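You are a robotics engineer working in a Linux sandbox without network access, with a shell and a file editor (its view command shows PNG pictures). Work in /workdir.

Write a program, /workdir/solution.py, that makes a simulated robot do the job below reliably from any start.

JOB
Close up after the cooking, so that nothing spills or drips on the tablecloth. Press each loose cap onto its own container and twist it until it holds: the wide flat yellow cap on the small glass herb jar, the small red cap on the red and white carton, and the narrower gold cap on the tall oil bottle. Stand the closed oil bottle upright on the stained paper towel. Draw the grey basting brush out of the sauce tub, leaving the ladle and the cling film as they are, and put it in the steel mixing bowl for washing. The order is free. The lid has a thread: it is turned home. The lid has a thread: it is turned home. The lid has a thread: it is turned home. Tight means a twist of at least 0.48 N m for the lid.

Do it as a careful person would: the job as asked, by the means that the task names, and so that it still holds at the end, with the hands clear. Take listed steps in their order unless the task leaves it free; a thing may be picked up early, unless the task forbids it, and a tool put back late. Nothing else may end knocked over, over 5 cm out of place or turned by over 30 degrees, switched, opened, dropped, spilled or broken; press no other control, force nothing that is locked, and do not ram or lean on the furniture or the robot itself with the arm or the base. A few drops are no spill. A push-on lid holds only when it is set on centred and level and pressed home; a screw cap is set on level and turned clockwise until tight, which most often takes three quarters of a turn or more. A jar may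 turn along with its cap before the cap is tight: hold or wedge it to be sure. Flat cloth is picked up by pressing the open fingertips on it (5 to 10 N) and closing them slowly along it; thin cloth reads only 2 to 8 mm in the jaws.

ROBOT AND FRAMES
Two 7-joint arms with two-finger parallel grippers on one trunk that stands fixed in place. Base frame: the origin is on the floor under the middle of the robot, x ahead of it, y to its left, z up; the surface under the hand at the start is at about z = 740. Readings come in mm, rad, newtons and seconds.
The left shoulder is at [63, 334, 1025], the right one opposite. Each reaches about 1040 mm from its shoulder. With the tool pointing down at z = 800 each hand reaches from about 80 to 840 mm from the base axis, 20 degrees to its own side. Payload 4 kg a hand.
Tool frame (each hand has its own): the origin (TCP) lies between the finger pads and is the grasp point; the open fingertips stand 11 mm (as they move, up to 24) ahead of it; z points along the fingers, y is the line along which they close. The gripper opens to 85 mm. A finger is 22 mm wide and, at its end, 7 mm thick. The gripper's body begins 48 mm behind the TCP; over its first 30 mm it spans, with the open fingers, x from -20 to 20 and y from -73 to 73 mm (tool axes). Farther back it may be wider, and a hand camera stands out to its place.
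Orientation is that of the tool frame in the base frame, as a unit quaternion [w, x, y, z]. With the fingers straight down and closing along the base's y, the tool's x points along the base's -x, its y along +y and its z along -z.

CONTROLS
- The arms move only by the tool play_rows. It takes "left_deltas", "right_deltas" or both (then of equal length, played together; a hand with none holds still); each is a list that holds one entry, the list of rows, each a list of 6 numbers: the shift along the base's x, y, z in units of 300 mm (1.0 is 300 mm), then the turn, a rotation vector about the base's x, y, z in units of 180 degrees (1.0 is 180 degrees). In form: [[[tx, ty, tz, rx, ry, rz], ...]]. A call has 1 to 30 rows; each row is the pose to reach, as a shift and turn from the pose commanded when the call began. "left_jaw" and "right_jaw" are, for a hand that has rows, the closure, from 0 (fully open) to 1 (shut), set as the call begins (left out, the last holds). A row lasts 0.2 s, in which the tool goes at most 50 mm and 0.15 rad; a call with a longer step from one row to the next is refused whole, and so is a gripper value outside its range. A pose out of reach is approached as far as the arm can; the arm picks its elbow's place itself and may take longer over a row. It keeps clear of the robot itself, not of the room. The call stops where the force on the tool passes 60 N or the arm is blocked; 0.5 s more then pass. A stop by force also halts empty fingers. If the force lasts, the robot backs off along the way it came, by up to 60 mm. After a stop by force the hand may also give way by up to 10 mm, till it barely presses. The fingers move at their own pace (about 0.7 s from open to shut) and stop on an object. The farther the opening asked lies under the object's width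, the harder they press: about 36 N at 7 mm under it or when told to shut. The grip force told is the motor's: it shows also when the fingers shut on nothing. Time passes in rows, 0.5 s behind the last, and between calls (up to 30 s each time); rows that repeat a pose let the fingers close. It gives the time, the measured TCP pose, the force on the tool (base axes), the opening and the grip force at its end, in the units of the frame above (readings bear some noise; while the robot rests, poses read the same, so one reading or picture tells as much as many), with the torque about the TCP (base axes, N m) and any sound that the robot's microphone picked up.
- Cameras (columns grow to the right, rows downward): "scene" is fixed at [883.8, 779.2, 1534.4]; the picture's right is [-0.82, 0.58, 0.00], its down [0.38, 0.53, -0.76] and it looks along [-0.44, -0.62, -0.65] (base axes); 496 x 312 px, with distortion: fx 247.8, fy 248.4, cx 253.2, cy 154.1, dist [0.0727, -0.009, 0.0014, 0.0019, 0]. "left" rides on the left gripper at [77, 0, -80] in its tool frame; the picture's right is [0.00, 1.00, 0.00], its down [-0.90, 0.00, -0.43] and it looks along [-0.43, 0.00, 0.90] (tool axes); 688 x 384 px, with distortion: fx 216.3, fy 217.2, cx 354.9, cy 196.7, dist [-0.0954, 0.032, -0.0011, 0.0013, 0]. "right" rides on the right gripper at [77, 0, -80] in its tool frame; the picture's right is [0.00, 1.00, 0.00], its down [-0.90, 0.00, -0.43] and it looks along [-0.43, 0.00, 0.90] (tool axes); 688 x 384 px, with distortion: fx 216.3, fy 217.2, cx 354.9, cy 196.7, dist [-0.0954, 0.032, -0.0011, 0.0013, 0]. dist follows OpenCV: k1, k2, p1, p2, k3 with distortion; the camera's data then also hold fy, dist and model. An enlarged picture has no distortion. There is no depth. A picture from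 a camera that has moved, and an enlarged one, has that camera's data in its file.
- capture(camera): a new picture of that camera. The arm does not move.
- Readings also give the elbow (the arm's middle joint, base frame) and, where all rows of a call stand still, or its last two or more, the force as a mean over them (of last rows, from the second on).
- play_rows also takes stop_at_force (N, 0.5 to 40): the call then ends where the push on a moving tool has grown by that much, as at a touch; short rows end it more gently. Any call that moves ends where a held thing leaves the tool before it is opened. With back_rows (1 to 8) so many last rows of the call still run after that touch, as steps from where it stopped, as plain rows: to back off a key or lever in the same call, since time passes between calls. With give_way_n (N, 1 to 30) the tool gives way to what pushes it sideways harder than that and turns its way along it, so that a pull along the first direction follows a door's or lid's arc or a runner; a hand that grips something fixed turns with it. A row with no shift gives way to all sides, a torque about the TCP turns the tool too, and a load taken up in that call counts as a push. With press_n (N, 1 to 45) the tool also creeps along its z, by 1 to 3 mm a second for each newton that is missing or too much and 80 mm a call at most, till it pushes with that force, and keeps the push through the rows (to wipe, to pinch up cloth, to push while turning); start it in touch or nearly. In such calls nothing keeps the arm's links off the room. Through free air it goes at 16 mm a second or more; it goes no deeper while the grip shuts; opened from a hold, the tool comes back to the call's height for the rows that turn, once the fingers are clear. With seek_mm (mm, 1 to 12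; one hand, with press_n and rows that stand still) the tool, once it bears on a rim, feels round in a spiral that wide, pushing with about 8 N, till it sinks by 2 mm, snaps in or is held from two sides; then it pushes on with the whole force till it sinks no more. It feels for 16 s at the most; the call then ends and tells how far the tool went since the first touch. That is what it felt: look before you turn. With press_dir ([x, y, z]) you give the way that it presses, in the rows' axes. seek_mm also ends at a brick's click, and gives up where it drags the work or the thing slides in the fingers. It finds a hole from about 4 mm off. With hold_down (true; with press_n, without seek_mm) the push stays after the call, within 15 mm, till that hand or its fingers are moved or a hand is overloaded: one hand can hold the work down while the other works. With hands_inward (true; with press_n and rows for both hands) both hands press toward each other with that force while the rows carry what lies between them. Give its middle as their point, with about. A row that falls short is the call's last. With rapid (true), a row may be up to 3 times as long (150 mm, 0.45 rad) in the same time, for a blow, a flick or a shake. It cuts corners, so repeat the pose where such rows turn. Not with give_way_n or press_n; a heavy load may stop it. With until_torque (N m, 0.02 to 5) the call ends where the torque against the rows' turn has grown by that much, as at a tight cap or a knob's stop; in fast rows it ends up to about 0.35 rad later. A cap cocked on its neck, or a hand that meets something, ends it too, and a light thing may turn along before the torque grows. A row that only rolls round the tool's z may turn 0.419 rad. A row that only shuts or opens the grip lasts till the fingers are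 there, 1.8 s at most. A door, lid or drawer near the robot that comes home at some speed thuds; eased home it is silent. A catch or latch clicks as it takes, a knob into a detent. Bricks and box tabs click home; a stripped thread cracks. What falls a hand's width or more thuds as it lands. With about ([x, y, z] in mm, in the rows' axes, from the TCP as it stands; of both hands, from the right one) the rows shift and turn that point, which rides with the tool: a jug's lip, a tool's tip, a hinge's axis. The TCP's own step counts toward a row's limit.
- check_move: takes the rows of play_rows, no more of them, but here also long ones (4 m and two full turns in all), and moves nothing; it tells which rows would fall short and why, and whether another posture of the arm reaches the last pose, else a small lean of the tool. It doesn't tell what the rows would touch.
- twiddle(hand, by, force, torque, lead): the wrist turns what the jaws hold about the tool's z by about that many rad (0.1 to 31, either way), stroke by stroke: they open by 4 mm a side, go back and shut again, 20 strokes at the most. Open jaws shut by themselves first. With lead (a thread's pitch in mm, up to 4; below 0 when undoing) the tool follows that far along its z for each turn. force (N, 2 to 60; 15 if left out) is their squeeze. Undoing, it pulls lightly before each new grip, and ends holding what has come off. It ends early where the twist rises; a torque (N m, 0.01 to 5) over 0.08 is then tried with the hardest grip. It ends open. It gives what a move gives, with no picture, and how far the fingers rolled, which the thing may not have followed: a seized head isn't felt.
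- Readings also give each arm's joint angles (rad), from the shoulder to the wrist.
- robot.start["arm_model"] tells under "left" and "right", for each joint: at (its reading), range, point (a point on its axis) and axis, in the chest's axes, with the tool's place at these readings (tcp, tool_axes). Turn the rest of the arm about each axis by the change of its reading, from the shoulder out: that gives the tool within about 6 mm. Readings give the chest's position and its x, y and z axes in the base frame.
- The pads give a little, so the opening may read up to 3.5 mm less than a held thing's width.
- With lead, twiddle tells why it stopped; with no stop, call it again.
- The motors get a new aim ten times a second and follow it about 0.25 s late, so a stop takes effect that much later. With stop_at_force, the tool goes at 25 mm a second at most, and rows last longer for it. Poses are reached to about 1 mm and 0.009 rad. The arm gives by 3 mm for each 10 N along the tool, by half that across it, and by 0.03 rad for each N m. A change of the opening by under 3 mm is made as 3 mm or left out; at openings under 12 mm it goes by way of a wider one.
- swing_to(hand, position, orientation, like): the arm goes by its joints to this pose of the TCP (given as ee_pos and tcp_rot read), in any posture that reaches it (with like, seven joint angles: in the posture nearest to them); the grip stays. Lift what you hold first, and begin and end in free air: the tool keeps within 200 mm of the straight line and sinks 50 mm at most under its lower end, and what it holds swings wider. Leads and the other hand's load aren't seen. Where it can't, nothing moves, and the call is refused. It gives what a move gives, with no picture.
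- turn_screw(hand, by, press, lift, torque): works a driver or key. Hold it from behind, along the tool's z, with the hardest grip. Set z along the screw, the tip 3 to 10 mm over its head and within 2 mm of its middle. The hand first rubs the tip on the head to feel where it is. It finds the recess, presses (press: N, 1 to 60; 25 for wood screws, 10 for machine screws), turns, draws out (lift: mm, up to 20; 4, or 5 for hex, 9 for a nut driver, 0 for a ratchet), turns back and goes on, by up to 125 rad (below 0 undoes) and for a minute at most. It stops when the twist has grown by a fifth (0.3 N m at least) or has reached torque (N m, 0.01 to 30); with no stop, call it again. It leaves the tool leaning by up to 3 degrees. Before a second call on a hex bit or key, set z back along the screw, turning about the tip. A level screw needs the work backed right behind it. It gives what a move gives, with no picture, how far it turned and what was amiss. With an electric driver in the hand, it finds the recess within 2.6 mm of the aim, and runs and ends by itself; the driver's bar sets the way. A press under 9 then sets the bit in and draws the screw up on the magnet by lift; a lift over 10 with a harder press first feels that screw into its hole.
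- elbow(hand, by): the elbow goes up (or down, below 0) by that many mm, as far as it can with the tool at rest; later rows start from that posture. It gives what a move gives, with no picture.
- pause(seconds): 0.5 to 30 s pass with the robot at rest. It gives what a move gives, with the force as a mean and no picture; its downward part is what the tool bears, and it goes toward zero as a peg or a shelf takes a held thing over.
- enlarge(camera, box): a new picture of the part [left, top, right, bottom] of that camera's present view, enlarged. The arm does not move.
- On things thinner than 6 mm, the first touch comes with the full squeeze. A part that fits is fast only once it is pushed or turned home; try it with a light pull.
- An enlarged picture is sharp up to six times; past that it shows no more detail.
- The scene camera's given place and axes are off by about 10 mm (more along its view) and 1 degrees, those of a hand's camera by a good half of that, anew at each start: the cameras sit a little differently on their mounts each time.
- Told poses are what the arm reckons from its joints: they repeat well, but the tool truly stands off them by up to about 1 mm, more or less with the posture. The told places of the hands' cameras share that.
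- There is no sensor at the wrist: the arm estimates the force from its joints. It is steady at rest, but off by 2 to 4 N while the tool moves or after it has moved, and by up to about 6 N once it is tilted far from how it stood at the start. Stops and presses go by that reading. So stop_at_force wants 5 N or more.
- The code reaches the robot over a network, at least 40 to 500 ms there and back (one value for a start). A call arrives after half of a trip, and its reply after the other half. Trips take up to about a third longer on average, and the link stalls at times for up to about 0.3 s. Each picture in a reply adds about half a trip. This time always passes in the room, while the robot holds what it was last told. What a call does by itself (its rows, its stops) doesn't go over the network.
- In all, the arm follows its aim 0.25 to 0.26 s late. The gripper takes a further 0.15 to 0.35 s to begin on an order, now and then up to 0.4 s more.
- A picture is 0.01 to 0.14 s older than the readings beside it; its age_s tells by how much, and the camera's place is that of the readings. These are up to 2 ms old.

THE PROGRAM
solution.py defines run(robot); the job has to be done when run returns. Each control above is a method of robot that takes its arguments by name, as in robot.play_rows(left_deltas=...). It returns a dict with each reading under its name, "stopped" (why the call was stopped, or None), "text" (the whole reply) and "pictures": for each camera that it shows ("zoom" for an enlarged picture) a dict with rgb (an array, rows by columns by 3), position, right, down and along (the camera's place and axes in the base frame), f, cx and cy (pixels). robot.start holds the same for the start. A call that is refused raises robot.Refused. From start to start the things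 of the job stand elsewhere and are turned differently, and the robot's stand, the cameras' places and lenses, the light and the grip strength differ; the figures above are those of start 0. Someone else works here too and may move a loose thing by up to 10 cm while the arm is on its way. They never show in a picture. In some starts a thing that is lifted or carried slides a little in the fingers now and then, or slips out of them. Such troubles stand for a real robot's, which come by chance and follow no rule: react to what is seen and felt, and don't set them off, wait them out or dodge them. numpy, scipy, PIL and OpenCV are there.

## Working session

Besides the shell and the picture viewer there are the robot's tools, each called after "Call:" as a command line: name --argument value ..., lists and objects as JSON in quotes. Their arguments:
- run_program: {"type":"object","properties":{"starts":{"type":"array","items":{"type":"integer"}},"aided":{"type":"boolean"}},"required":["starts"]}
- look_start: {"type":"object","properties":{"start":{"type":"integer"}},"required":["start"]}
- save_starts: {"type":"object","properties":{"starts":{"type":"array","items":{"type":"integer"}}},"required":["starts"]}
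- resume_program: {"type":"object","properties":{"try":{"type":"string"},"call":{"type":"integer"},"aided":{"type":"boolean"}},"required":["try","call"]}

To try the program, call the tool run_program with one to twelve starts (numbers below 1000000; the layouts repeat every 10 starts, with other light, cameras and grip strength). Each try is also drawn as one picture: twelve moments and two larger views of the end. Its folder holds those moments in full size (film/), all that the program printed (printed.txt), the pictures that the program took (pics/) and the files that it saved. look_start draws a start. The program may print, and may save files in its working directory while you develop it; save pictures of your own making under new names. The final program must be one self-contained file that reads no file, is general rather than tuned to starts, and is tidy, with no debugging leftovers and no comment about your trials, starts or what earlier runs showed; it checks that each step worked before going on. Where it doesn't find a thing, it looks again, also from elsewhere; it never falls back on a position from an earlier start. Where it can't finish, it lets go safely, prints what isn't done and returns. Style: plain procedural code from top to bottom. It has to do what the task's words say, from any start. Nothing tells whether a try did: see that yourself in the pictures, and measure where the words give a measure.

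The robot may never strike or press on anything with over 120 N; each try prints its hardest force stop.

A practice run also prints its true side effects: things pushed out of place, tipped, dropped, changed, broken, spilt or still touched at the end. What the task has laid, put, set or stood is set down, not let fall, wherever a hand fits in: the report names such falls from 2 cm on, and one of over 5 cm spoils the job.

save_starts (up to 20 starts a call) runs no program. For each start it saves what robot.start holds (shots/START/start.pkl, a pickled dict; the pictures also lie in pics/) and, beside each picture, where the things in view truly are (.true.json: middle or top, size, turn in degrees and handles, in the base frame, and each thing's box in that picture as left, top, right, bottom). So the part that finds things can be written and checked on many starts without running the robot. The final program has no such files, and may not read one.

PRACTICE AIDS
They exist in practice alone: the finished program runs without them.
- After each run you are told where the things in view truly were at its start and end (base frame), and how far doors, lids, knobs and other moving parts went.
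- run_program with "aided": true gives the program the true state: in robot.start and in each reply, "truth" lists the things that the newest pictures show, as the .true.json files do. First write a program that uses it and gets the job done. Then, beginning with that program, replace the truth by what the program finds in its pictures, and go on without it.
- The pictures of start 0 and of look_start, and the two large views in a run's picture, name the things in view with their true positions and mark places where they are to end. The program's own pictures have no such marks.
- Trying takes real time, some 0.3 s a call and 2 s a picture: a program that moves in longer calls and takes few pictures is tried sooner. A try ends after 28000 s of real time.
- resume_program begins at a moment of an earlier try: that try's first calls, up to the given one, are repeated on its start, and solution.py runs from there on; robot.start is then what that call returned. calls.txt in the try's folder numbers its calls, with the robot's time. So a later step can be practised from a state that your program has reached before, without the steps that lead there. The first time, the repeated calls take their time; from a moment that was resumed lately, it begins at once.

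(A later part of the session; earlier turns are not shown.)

View /workdir/runs/016_start40/film.png

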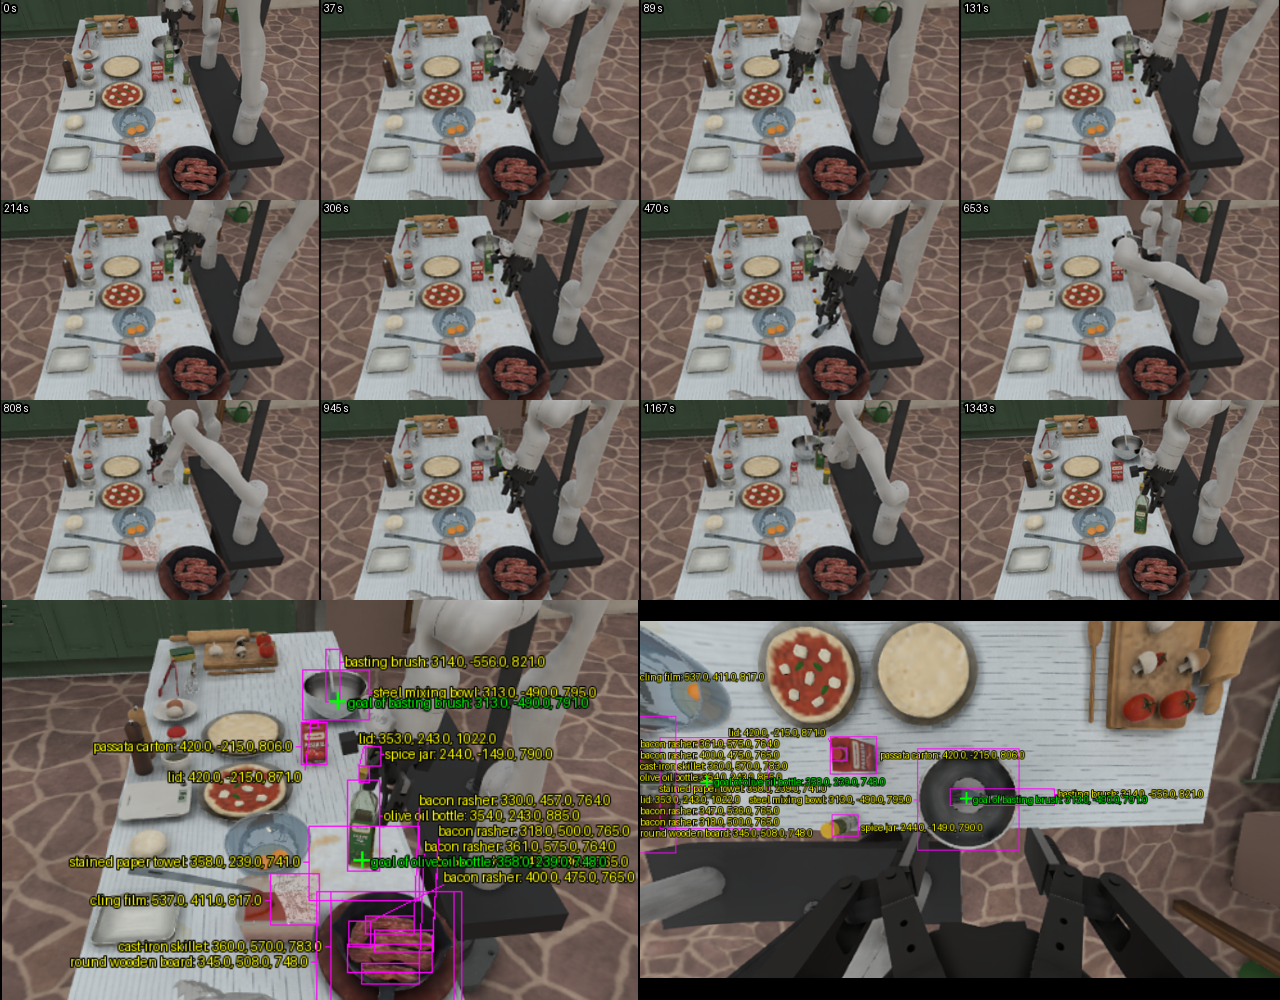

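```bash
cd /workdir && wc -l src/* && cat src/p1_model.py src/p2_plan.py
```

```text
   13 src/dbg.py
  254 src/p1_model.py
  297 src/p2_plan.py
  165 src/p3_move.py
  204 src/p4_see.py
  220 src/p5_look.py
  397 src/p6_steps.py
 1550 total
"""Cap the herb jar, the carton and the oil bottle, stand the bottle on the paper towel and put
the basting brush in the steel bowl.

One hand holds a container from the side while the other sets its cap on and twists it. Things are
found with the hand cameras; every hold and path is checked against a sphere model of both arms.
Units are mm, rad, N and N m, in the base frame.
"""
import cv2
import numpy as np
from scipy.optimize import least_squares
from scipy.sparse import coo_matrix
from scipy.sparse.csgraph import dijkstra
from scipy.spatial.transform import Rotation

TABLE = 740.0
HANDS = ("left", "right")
OTHER = {"left": "right", "right": "left"}
UP = np.array([0.0, 0.0, 1.0])
DOWN = np.diag([-1.0, 1.0, -1.0])
OPEN = 85.0
NOTHING = np.zeros((0, 4))
CAMERA = np.array([77.0, 0.0, -80.0])
CAMERA_AXES = np.array([[0, 1, 0], [-0.903, 0, -0.429], [-0.429, 0, 0.903]])  # right, down, along

# Shapes as upright prisms: half length, half width, corner radius, height.
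SHAPES = {
    "jar": [(22, 22, 22, 82), (20, 20, 20, 105)],
    "carton": [(38, 24, 0, 123), (16, 16, 16, 137)],
    "bottle": [(31, 31, 10, 200), (26, 26, 20, 220), (17, 17, 17, 293)],
    "yellow cap": [(20, 20, 20, 18)],
    "red cap": [(14, 14, 14, 11)],
    "gold cap": [(17, 17, 17, 20)],
    "bowl": [(118, 118, 118, 112)],
    "brush": [(100, 25, 20, 175)],
}
CAPS = {"yellow cap": (39.0, 18.0), "red cap": (27.0, 11.0), "gold cap": (33.0, 20.0)}  # diameter, height
CAP_OF = {"jar": "yellow cap", "carton": "red cap", "bottle": "gold cap"}
TOP_HEIGHT = {"jar": 100.0, "carton": 133.0, "bottle": 288.0, "bowl": 110.0,
              "yellow cap": 18.0, "red cap": 11.0, "gold cap": 20.0}
CAP_DEPTH = {"jar": 12.0, "carton": 5.5, "bottle": 14.5}  # how far a cap goes down over the neck
HOLD_HEIGHTS = {"jar": (45, 35, 58), "carton": (70, 50, 90), "bottle": (176, 160, 140)}
# Grips from above: width across the jaws and height of the fingertips.
TOP_GRIPS = {"yellow cap": (39.0, 3.5), "red cap": (27.0, 2.5), "gold cap": (33.0, 3.5),
             "jar": (43.0, 58.0), "carton": (47.0, 92.0), "bottle": (27.0, 245.0)}
LOOKOUTS = {"left": [(400, 520, 1180), (380, 290, 1180)], "right": [(320, -500, 1180), (320, -270, 1180), (320, -40, 1180)]}
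GRIP_ROOM = 5.0    # clearance wanted round the hand that grips from above
HOLD_ROOM = 9.0    # and round the two hands while a cap is twisted
LIFTS = (10, 32, 150)  # heights at which a container may be carried
TIGHT = 0.75       # twist at which a cap is left
TIGHT_ENOUGH = 0.56  # twist that will do where the fingers slip before that
TRIES = 5

S = {}        # the robot, its last readings and what is known of its arms and cameras
THINGS = {}   # name -> [x, y, yaw] of what stands on the table
RANDOM = np.random.default_rng(0)


class Trouble(Exception):
    """A step did not work."""


# ---------------------------------------------------------------- geometry and arm model

def turned(axis, angle):
    return Rotation.from_rotvec(np.multiply.outer(angle, axis)).as_matrix()


def heading(angle):
    return np.array([np.cos(angle), np.sin(angle), 0.0])


def wrapped(angle, period=2 * np.pi):
    return (angle + period / 2) % period - period / 2


def at(xy, height):
    return np.array([xy[0], xy[1], TABLE + height])


def from_above(yaw, lean=0.0):
    """Fingers down, the camera on the side opposite to heading(yaw), leaning about the closing line."""
    return turned(UP, yaw) @ DOWN @ turned([0, 1, 0], lean)


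def yaw_of(rot):
    return np.arctan2(-rot[0, 1], rot[1, 1])


def from_side(azimuth, dip, camera_up):
    along = heading(azimuth) * np.cos(dip) - UP * np.sin(dip)
    closing = heading(azimuth + (-np.pi / 2 if camera_up else np.pi / 2))
    return np.stack([np.cross(closing, along), closing, along], axis=1)


def tip_length(opening):
    """How far the fingertips stand ahead of the TCP."""
    sine = 0.643 - (OPEN - opening) / 114.3
    return 11.0 + 57.15 * (np.sqrt(1 - sine ** 2) - 0.766)


def load_arms(start):
    chest = np.array(start["chest position"], float)
    for hand in HANDS:
        model = start["arm_model"][hand]
        axes = np.array(model["axis"], float)
        S[hand] = {"at": np.array(model["at"]), "range": np.array(model["range"]),
                   "points": model["point"] + chest, "axes": axes / np.linalg.norm(axes, axis=1)[:, None],
                   "tcp": model["tcp"] + chest, "tool": np.array(model["tool_axes"]).T,
                   "camera": np.zeros(6), "load": NOTHING, "grip": None}


def forward(hand, q):
    """TCP places, tool axes, joint places and joint axes for a batch of postures."""
    arm, q = S[hand], np.atleast_2d(q)
    rot, shift = np.tile(np.eye(3), (len(q), 1, 1)), np.zeros((len(q), 3))
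    points, axes = [], []
    for i in range(7):
        points.append(rot @ arm["points"][i] + shift)
        axes.append(rot @ arm["axes"][i])
        rot = rot @ turned(arm["axes"][i], q[:, i] - arm["at"][i])
        shift = points[-1] - rot @ arm["points"][i]
    return rot @ arm["tcp"] + shift, rot @ arm["tool"], np.stack(points, 1), np.stack(axes, 1)


def inverse(hand, pos, rot, seeds, steps=30):
    """Postures near the seeds that reach the pose, and which of them do."""
    q, limits = np.atleast_2d(np.array(seeds, float)), S[hand]["range"]
    for _ in range(steps):
        tcp, tool, points, axes = forward(hand, q)
        error = np.hstack([(pos - tcp) / 300, Rotation.from_matrix(rot @ tool.transpose(0, 2, 1)).as_rotvec()])
        if np.abs(error).max() < 1e-4:
            break
        jac = np.concatenate([np.cross(axes, tcp[:, None] - points) / 300, axes], 2)
        step = (jac @ np.linalg.solve(jac.transpose(0, 2, 1) @ jac + 1e-3 * np.eye(6), error[..., None]))[..., 0]
        step *= np.minimum(1, 0.5 / (np.abs(step).max(1, keepdims=True) + 1e-9))
        q = np.clip(q + step, limits[:, 0] + 0.1, limits[:, 1] - 0.1)
    return q, np.abs(error).max(1) < 2e-3


def postures(hand, pos, rot):
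    """Elbow-up postures that reach the pose, those farthest from the joints' ends first."""
    arm = S[hand]
    wrist = pos - 310 * rot[:, 2] - arm["points"][1]
    if not 260 < np.linalg.norm(wrist) < 722:
        return np.zeros((0, 7))
    first = arm["axes"][0][2] * np.arctan2(wrist[1], wrist[0])
    seeds = [[first + swivel, 0.6, -swivel, 1.5, roll, bend, last] for swivel in (0, -0.7, 0.7)
             for roll, bend in ((0, 1.2), (1.4, 1), (-1.4, 1), (1.4, -1), (-1.4, -1), (0, -1)) for last in (-1.6, 1.6)]
    q, good = inverse(hand, pos, rot, seeds)
    q = q[good]
    spread = (q - arm["range"].mean(1)) / (np.ptp(arm["range"], axis=1) / 2)
    cost = (spread[:, :6] ** 4).sum(1) + 0.3 * spread[:, 6] ** 8 + 0.4 * q[:, 2] ** 2 + 0.05 * q[:, 4] ** 2
    return q[np.argsort(cost)]


# ---------------------------------------------------------------- clearances

def hand_spheres(opening):
    """Rows of x, y, z, radius in the tool frame; the first FINGER_SPHERES rows are the fingers."""
    tip, half = tip_length(opening), opening / 2
    knuckle = 61 - (OPEN - opening) / 7
    rows = [(x, side * (half + 6), tip - back, 6.5) for side in (-1, 1) for x in (-5.5, 5.5) for back in (6.5, 18, 31)]
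    rows += [(x, side * ((half + 17) * (1 - f) + knuckle * f), (tip - 49) * (1 - f) - 80 * f, 13)
             for side in (-1, 1) for x in (-8, 8) for f in (0, 0.5, 1)]
    rows += [(0, y, -67, 20) for y in (-15, 15)] + [(0, y, -88, 21) for y in (-28, 28)]
    rows += [(x, y, -112, 17) for x, y in ((22, 0), (-22, 0), (16, 16), (16, -16), (-16, 16), (-16, -16))]
    rows += [(85, 0, -100, 21), (55, 0, -115, 14), (-43, 0, -97, 17), (-43, 0, -112, 17)]
    rows += [(60, y, -154, 23) for y in (-27, 0, 27)]
    rows += [(0, 0, z, r) for z, r in ((-128, 40), (-160, 40), (-195, 39), (-230, 40), (-270, 46), (-310, 58))]
    return np.array(rows, float)


FINGER_SPHERES = 24


def placed(spheres, pos, rot):
    """Tool-frame spheres at a batch of poses."""
    pos, rot = np.reshape(pos, (-1, 3)), np.reshape(rot, (-1, 3, 3))
    centres = pos[:, None] + spheres[:, :3] @ rot.transpose(0, 2, 1)
    return np.concatenate([centres, np.broadcast_to(spheres[:, 3:], centres.shape[:2] + (1,))], 2)


def hand_and_load(hand, opening):
    return np.vstack([hand_spheres(opening), S[hand]["load"]])


def arm_spheres(hand, q, opening):
    """Spheres of the hand, its load, the forearm, the upper arm and the arm's foot."""
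    tcp, tool, points, _ = forward(hand, q)
    parts = [placed(hand_and_load(hand, opening), tcp, tool)]
    for a, b, count, radius in ((5, 3, 7, 50), (3, 1, 8, 58), (1, 0, 2, 58)):
        f = np.linspace(1, 0, count, endpoint=False)[:, None]
        centres = points[:, None, a] * (1 - f) + points[:, None, b] * f
        parts.append(np.concatenate([centres, np.full(centres.shape[:2] + (1,), radius)], 2))
    return np.concatenate(parts, 1)


def prisms(names):
    return [tuple(THINGS[name]) + shape for name in names if name in THINGS for shape in SHAPES.get(name, ())]


def body_spheres(name):
    """Spheres that fill a container standing at the origin."""
    if name == "carton":
        return np.array([(x, y, z, 16) for x in (-24, 0, 24) for y in (-10, 10) for z in (16, 40, 64, 88, 112)], float)
    if name == "jar":
        return np.array([(0, 0, z, 23) for z in (14, 30, 50, 70, 85)], float)
    body = [(x, y, z, 21) for x in (-12, 12) for y in (-12, 12) for z in range(18, 200, 28)]
    return np.array(body + [(0, 0, z, 19) for z in (215, 240, 260, 278)], float)


def surroundings():
    """The mast, the arms' feet and the dishes that stand beyond the bare strip of the table."""
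    x, y = S["edge"] + 143, S["middle"] + 238
    anything = [(x + 350, 0, 0, 500, 1000, 0, 300)] * S["wary"]
    return anything + [
            (-40, 0, 0, 55, 45, 40, 900), (60, 330, 0, 48, 48, 48, 160), (60, -330, 0, 48, 48, 48, 160),
            (x + 620, y - 1000, 0, 490, 1000, 0, 20), (x + 615, y + 375, 0, 500, 500, 0, 150),
            (x + 380, y + 600, 0, 500, 500, 0, 110), (x + 900, 0, 0, 450, 2000, 0, 260),
            (x + 650, y - 1300, 0, 500, 500, 0, 130)]


def gap_to_prisms(spheres, shapes):
    """Least distance between the spheres of each pose and the prisms."""
    gap = np.full(len(spheres), 1e3)
    for x, y, yaw, long, wide, corner, height in shapes:
        dx, dy = spheres[..., 0] - x, spheres[..., 1] - y
        u = np.abs(dx * np.cos(yaw) + dy * np.sin(yaw)) - long + corner
        v = np.abs(dy * np.cos(yaw) - dx * np.sin(yaw)) - wide + corner
        flat = np.hypot(np.maximum(u, 0), np.maximum(v, 0)) + np.minimum(np.maximum(u, v), 0) - corner
        above = spheres[..., 2] - TABLE - height
        distance = np.where((flat > 0) & (above > 0), np.hypot(flat, above), np.maximum(flat, above))
        gap = np.minimum(gap, (distance - spheres[..., 3]).min(1))
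    return gap


def gap_to_room(spheres, without=(), table=True):
    gap = gap_to_prisms(spheres, prisms(name for name in THINGS if name not in without) + surroundings())
    return np.minimum(gap, (spheres[..., 2] - spheres[..., 3]).min(1) - TABLE) if table else gap


def gap_between(spheres, others):
    """Least distance between the spheres of each pose and one set of other spheres."""
    a, b = spheres[..., :3], others[:, :3]
    squared = (a ** 2).sum(-1)[..., None] + (b ** 2).sum(-1) - 2 * a @ b.T
    return (np.sqrt(np.maximum(squared, 0)) - spheres[..., 3:] - others[:, 3]).min((1, 2))


def arm_gap(hand, q, opening, others=None, without=(), table=True):
    """Clearance of postures from the room, from the arm's own shoulder and from the other arm."""
    spheres = arm_spheres(hand, q, opening)
    gap = gap_to_room(spheres[:, :-2], without, table)
    gap = np.minimum(gap, gap_between(spheres[:, :-17], spheres[0, -2:]))
    return gap if others is None else np.minimum(gap, gap_between(spheres, others))


# ---------------------------------------------------------------- planning

def joint_line(a, b):
    return np.linspace(a, b, int(np.abs(b - a).max() / 0.04) + 2)


def plan_path(hand, start, goal, opening, others):
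    """Postures to pass through from start to goal, keeping well clear except near the two ends."""
    ends = arm_gap(hand, [start, goal], opening, others)

    def free(a, b):
        line = joint_line(a, b)
        need = np.minimum(30, np.minimum(ends[0] - 3 + 25 * np.abs(line - start).max(1),
                                         ends[1] - 3 + 25 * np.abs(line - goal).max(1)))
        return all(np.all(arm_gap(hand, line[part], opening, others) > need[part])
                   for part in (slice(None, None, 5), slice(None)))

    limits = S[hand]["range"] + [0.1, -0.1]
    trees = [[[start]], [[goal]]]
    if free(start, goal):
        return [goal]
    for tree, end in zip(trees, (start, goal)):
        pos, rot = (part[0] for part in forward(hand, end)[:2])
        for back, rise in ((0, 70), (70, 0), (50, 50), (130, 30), (110, 110)):
            via, good = inverse(hand, pos - back * rot[:, 2] + rise * UP, rot, end)
            if good[0] and free(end, via[0]):
                tree.append([end, via[0]])
    for attempt in range(800):
        mine, theirs = trees[attempt % 2], trees[1 - attempt % 2]
        branch = mine[RANDOM.integers(len(mine))]
        via = branch[-1] + RANDOM.uniform(0, 0.6) * (theirs[0][0] - branch[-1]) + RANDOM.normal(0, RANDOM.uniform(0.1, 0.45), 7)
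        via = np.clip(via, limits[:, 0], limits[:, 1])
        if not free(branch[-1], via):
            continue
        mine.append(branch + [via])
        for far in sorted(theirs, key=lambda b: np.abs(b[-1] - via).sum())[:2]:
            if free(via, far[-1]):
                path = (mine[-1] + far[::-1])[::1 - 2 * (attempt % 2)]
                short = [0]
                while short[-1] < len(path) - 1:
                    short.append(next(j for j in range(len(path) - 1, short[-1], -1)
                                      if j == short[-1] + 1 or free(path[short[-1]], path[j])))
                return [path[j] for j in short[1:]]
    return None


def follow(hand, q, points, rots):
    """Postures that take the tool from q through the poses in straight lines, or None."""
    line = [q]
    for point, rot in zip(points, np.broadcast_to(rots, (len(points), 3, 3))):
        q, good = inverse(hand, point, rot, q)
        if not good[0] or np.abs(q[0] - line[-1]).max() > 0.8:
            return None
        line.append(q[0])
    return np.array(line)


def plan_glide(hand, goal, goal_rot, goal_q, opening, others):
    """Tool poses up, across and down to the goal, no higher than needed, or None."""
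    q = joints(hand)
    start, rot = pose(hand)
    tilt = Rotation.align_vectors([goal_rot[:, 2]], [rot[:, 2]])[0].as_rotvec()
    roll = Rotation.from_matrix((turned(tilt, 1.0) @ rot).T @ goal_rot).as_rotvec()[2]
    wanted = (goal_q[6] - q[6]) * np.sign(forward(hand, q)[3][0, 6] @ rot[:, 2])
    roll = wanted + wrapped(roll - wanted)
    ends = arm_gap(hand, [q, goal_q], opening, others)
    aside = np.cross(UP, goal - start) / (np.linalg.norm((goal - start)[:2]) + 1e-6)
    top = max(start[2], goal[2])
    routes = [[start, start, (start + goal) / 2, goal, goal]]
    for rise, swerve in ((0, 0), (0, 90), (0, -90), (60, 0), (60, 120), (60, -120), (130, 0), (200, 0), (280, 0)):
        a, b = np.r_[start[:2], top + rise], np.r_[goal[:2], top + rise]
        routes.append([start, a, (a + b) / 2 + swerve * aside, b, goal])
    for corners in routes:
        points, shares = [], []
        for a, b, begun, done in zip(corners, corners[1:], (0, 0, 0.5, 1), (0, 0.5, 1, 1)):
            count = int(np.ceil(max(np.linalg.norm(b - a) / 38, (done - begun) * np.hypot(roll, np.linalg.norm(tilt)) / 0.125)))
            points += list(np.linspace(a, b, count + 1)[1:])
            shares += list(np.linspace(begun, done, count + 1)[1:])
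        points, shares = np.array(points + [goal]), np.array(shares + [1.0])
        rots = turned(tilt, shares) @ rot @ turned(UP, roll * shares)
        need = np.minimum(25, np.minimum(ends[0] - 3 + np.linalg.norm(points - start, axis=1) / 12,
                                         ends[1] - 3 + np.linalg.norm(points - goal, axis=1) / 12))
        if np.any(gap_to_room(placed(hand_and_load(hand, opening), points, rots)) < need):
            continue
        way = follow(hand, q, points, rots)
        if way is not None and np.abs(way[:, 6]).max() < 2.85 and np.abs(way[-1] - goal_q).max() < 1.2 \
                and np.all(arm_gap(hand, way[1:], opening, others) > need):
            return points, rots
    return None


def plan_top_grip(name, need):
    """A grip from straight above by the right hand, with that much room: its pose and posture, or None."""
    width, tips = TOP_GRIPS[name]
    yaws = THINGS[name][2] + np.array([0, np.pi]) if name == "carton" else np.radians(np.arange(0, 360, 10))
    line = at(THINGS[name], tips + tip_length(width)) + np.linspace(0, 120, 7)[:, None] * UP
    rots = from_above(yaws)
    spheres = placed(hand_spheres(width + 18), np.tile(line, (len(yaws), 1)), np.repeat(rots, 7, 0))
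    gaps = gap_to_room(spheres, (name,), table=False).reshape(-1, 7).min(1)
    for k in np.argsort(-np.minimum(gaps, 25) + 2 * np.cos(yaws)):
        if gaps[k] >= need:
            for q in postures("right", line[0], rots[k])[:3]:
                way = follow("right", q, line[2::2], rots[k])
                if way is not None and np.abs(way[:, 6]).max() < 2.8 and \
                        arm_gap("right", way, width + 18, without=(name,), table=False).min() >= need - 1:
                    return {"pos": line[0], "before": line[-1], "rot": rots[k], "yaw": yaws[k], "q": way[-1],
                            "width": width, "opening": width + 18}
    return None


def twist_sweep(name):
    """The right arm's postures over the container, round the last joint clockwise, and their spheres."""
    diameter = CAPS[CAP_OF[name]][0]
    pos = at(THINGS[name], TOP_HEIGHT[name] - 12 + tip_length(diameter))
    for q in postures("right", pos, from_above(np.pi))[:1]:
        sweep = np.tile(q, (37, 1))
        sweep[:, 6] = np.linspace(-2.7, 2.7, 37) * -S["right"]["axes"][0][2]
        spheres = arm_spheres("right", sweep, diameter + 12)
        return sweep, spheres[:, :-17], gap_to_room(spheres[:, :-2], (name, CAP_OF[name]))
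    return None


def plan_twist(sweep, holding, coming, least):
    """The best free stroke of that sweep beside the holding hand, and where in it to let that hand come, or None."""
    q, spheres, gaps = sweep
    gaps, passing, best = np.minimum(gaps, gap_between(spheres, holding)), gap_between(spheres, coming), None
    for need in (least + 12, least + 8, least + 4, least):
        for first, end in np.flatnonzero(np.diff(np.r_[0, gaps > need, 0])).reshape(-1, 2):
            steps = min(end - first - 1, 16)
            first += (end - first - 1 - steps) // 2
            wait = first + np.argmax(np.minimum(passing[first:first + steps + 1], 20))
            score = min(steps, 12) * 1.5 + need - least
            if steps >= 6 and passing[wait] > least and (best is None or score > best["score"]):
                best = {"q": q[wait], "yaw": yaw_of(forward("right", q[wait])[1][0]), "stroke": 0.15 * steps,
                        "used": 0.15 * (wait - first), "score": score}
    return best


def side_grips(name, need):
    """Grips from the left side that the hand alone has room for, the best first."""
    yaw, cap = THINGS[name][2], CAP_OF[name]
    if name == "jar":
        sides = [(azimuth, 43.0) for azimuth in np.radians(np.arange(-150, -15, 15))]
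    else:
        widths = (47.0, 75.0) if name == "carton" else (62.0, 62.0)
        sides = [(yaw + k * np.pi / 2, widths[k % 2]) for k in range(4) if np.sin(yaw + k * np.pi / 2) < -0.3]
    grips = []
    for azimuth, width in sides:
        opening = min(OPEN, width + 26)
        kinds = [(rank, height, dip, up, back, rise) for rank, height in enumerate(HOLD_HEIGHTS[name])
                 for dip in (0.1, 0.3, 0.5) for up in (True, False) for back, rise in ((80, 25), (60, 70), (25, 110))]
        rots = np.array([from_side(azimuth, dip, up) for _, _, dip, up, _, _ in kinds])
        lines = np.array([at(THINGS[name], height) - rot[:, 2] * (tip_length(width) - 15)
                          + np.linspace(0, 1, 6)[:, None] * (UP * rise - heading(azimuth) * back)
                          for (_, height, _, _, back, rise), rot in zip(kinds, rots)])
        spheres = placed(hand_spheres(opening), lines, np.repeat(rots, 6, 0))
        gaps = np.minimum(gap_to_room(spheres, (name, cap)), gap_to_prisms(spheres[:, FINGER_SPHERES:], prisms([name])) + 6)
        gaps = np.minimum(gaps.reshape(-1, 6).min(1), gap_to_prisms(spheres[5::6], prisms([name])) + 6)
        gaps = np.minimum(gaps, gap_to_room(placed(hand_spheres(width), lines[:, 0], rots), (name, cap)))
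        for (rank, _, dip, up, _, rise), rot, line, gap in zip(kinds, rots, lines, gaps):
            if gap >= need:
                merit = min(gap, 22) - 10 * abs(dip - (0.3 if name == "bottle" else 0)) - rise / 30 - 1.5 * rank - 3 * (not up) - 9 * np.sin(azimuth) \
                    - (6 if width > 70 else 0)
                grips.append((merit, line, rot, width, opening))
    return sorted(grips, key=lambda grip: -grip[0])


def plan_hold(name, need):
    """A side grip by the left hand that leaves the right hand room to twist the cap, or None."""
    grips, without = side_grips(name, need), (name, CAP_OF[name])
    sweep = twist_sweep(name) if grips else None
    if sweep is None:
        return None
    pairs = []
    for grip in grips[:150]:
        _, line, rot, width, opening = grip
        twist = plan_twist(sweep, placed(hand_spheres(width), line[0], rot)[0],
                           np.vstack(placed(hand_spheres(opening), line[[0, 2, 5]], [rot] * 3)), need)
        if twist is not None:
            pairs.append((grip[0] + twist["score"],) + grip[1:])
    tried = []
    for score, line, rot, width, opening in sorted(pairs, key=lambda pair: -pair[0]):
        if len(tried) > 14 or sum(rot.tobytes() == key for key in tried) > 1:
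            continue
        tried.append(rot.tobytes())
        for q in postures("left", line[0], rot)[:5]:
            way = follow("left", q, line[1:], rot)
            if way is None or arm_gap("left", way, opening, without=without).min() < need - 1 \
                    or gap_to_room(arm_spheres("left", way, opening)[:, -17:-2]).min() < 25:
                continue
            twist = plan_twist(sweep, arm_spheres("left", q, width)[0],
                               np.vstack(arm_spheres("left", way[[0, 2, 5]], opening)), need)
            if twist is not None:
                return {"pos": line[0], "before": line[-1], "rot": rot, "q": way[-1], "width": width,
                        "opening": opening, "twist": twist, "score": score}
    return None


def cheapest_way(costs, first, last):
    """The cells of the cheapest way through a grid, or None."""
    cells = np.arange(costs.size).reshape(costs.shape)
    pairs = [(cells[:-1], cells[1:], 1), (cells[:, :-1], cells[:, 1:], 1),
             (cells[:-1, :-1], cells[1:, 1:], 1.41), (cells[:-1, 1:], cells[1:, :-1], 1.41)]
    a, b, length = (np.concatenate([np.broadcast_to(pair[k], pair[0].shape).ravel() for pair in pairs]) for k in range(3))
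    graph = coo_matrix((length * (costs.flat[a] + costs.flat[b]), (a, b)), (costs.size, costs.size))
    totals, previous = dijkstra(graph.tocsr(), directed=False, indices=last, return_predecessors=True)
    way = [first]
    while way[-1] != last and totals[first] < 1e5:
        way.append(previous[way[-1]])
    return way if way[-1] == last else None


def plan_carry(hand, q, name, width, goal, spins, lifts):
    """Tool poses that carry a gripped container upright to the goal, over the table and as low as can be."""
    tcp, tool = (part[0] for part in forward(hand, q)[:2])
    start, end = at(THINGS[name], 0), at(goal, 0)
    xs = np.arange(min(start[0], end[0], S["edge"] + 40) - 5, S["edge"] + 440, 10)
    ys = np.arange(min(start[1], end[1]) - 100, max(start[1], end[1]) + 100, 10)
    feet = np.array([at((x, y), 0) for x in xs for y in ys])
    first, last = (np.linalg.norm(feet - point, axis=1).argmin() for point in (start, end))
    feet[last], feet[first] = end, start
    gone, to_go = np.linalg.norm(feet - start, axis=1), np.linalg.norm(feet - end, axis=1)
    for lift in lifts:
        for spin in spins:
            spun = turned(UP, spin * (gone + 1e-6) / (gone + to_go + 1e-6))
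            tcps, tools = feet + lift * UP + spun @ (tcp - start), spun @ tool
            spheres = np.concatenate([placed(body_spheres(name), feet + lift * UP, spun @ turned(UP, THINGS[name][2])),
                                      placed(hand_spheres(width), tcps, tools)], 1)
            gaps = gap_to_room(spheres, (name,), table=False)
            reach = np.linalg.norm(tcps - 310 * tools[:, :, 2] - S[hand]["points"][1], axis=1)
            need = np.minimum(9, np.minimum(gaps[first] - 2.5 + gone / 15, gaps[last] - 2.5 + to_go / 15))
            costs = 1 + np.maximum(35 - gaps, 0) ** 2 / 150 + 1e6 * ((gaps < need) | (reach < 255) | (reach > 726))
            cells = cheapest_way(costs.reshape(len(xs), len(ys)), first, last) if gaps[last] > 2 else None
            if cells is None:
                continue
            cells = cells[:-1:2] + [last] * (1 + (first == last))
            way = follow(hand, q, tcps[cells], tools[cells])
            if way is not None and gap_to_room(arm_spheres(hand, way, width)[:, -17:-2], (name,)).min() > 15:
                return {"tcps": tcps[cells], "tools": tools[cells], "lift": lift, "spin": spin}
    return None


def free_places(name):
    """Places and turns for a container on bare table, near and roomy ones first."""
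    x, y, yaw = THINGS[name]
    others = [n for n in THINGS if n != name]
    shifts = np.array([(dx, dy) for dx in range(-200, 201, 20) for dy in range(-240, 461, 20)], float)
    shifts = shifts[x + shifts[:, 0] >= min(x, S["edge"] + 43)]
    feet, places = np.c_[shifts + (x, y), np.full(len(shifts), TABLE)], []
    for spin in [0] + ([wrapped(np.radians(80) - yaw, np.pi)] if name == "carton" else []):
        body = placed(body_spheres(name), feet, np.tile(turned(UP, yaw + spin), (len(feet), 1, 1)))
        gaps = gap_to_prisms(body, prisms(others) + surroundings())
        costs = np.hypot(*shifts.T) + 15 * abs(spin)
        for other in others:
            if other in CAP_OF or other in CAPS:
                costs += 1.2 * np.maximum((110 if other in CAP_OF else 85) - gap_to_prisms(body, prisms([other])), 0)
        kept = []
        for k in np.argsort(costs):
            if gaps[k] > 16 and all(np.hypot(*(shifts[k] - shifts[j])) > 15 + len(kept) * 1.5 for j in kept):
                kept.append(k)
        places += [(costs[k], [feet[k, 0], feet[k, 1], yaw + spin]) for k in kept if np.any(shifts[k]) or abs(spin) > 0.2]
    return sorted(places)


def plan_shift(name, grip, place, lifts):
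    q = follow("right", grip["q"], [grip["pos"]], grip["rot"])
    spin = wrapped(place[2] - THINGS[name][2])
    return None if q is None else plan_carry("right", q[-1], name, TOP_GRIPS[name][0], place, [spin], lifts)


def plan_room(name):
    """Which container to move where so that this one and its cap can be worked on: name and place, or None."""
    cap = CAP_OF[name]
    cap_is_free = cap not in THINGS or plan_top_grip(cap, GRIP_ROOM) is not None
    spot = np.array([[list(at(THINGS[name if cap_is_free else cap], 10)) + [0]]])
    near = {mover: gap_to_prisms(spot, prisms([mover]))[0] for mover in CAP_OF if mover in THINGS}
    grips = {mover: plan_top_grip(mover, GRIP_ROOM) for mover in near if near[mover] < 250}
    moves = sorted((cost + 0.5 * max(near[mover], 0), mover, place) for mover in grips if grips[mover]
                   for cost, place in free_places(mover))
    partial = []
    for cost, mover, place in moves[:70]:
        home, THINGS[mover] = THINGS[mover], place
        frees_cap = cap not in THINGS or plan_top_grip(cap, GRIP_ROOM + 2) is not None
        solves = frees_cap and plan_hold(name, HOLD_ROOM + 2) is not None
        gain = min(gap_to_prisms(spot, prisms([mover]))[0], 120) - near[mover]
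        THINGS[mover] = home
        if solves and plan_shift(mover, grips[mover], place, LIFTS[:2]):
            return mover, place
        if solves or (gain > 30 and not (cap_is_free and mover == name)):
            partial.append((cost - 300 * frees_cap - 3 * gain, mover, place))
    for lifts in (LIFTS[:2], LIFTS[2:]):
        for _, mover, place in sorted(partial)[:8]:
            if plan_shift(mover, grips[mover], place, lifts):
                return mover, place
    return None
```

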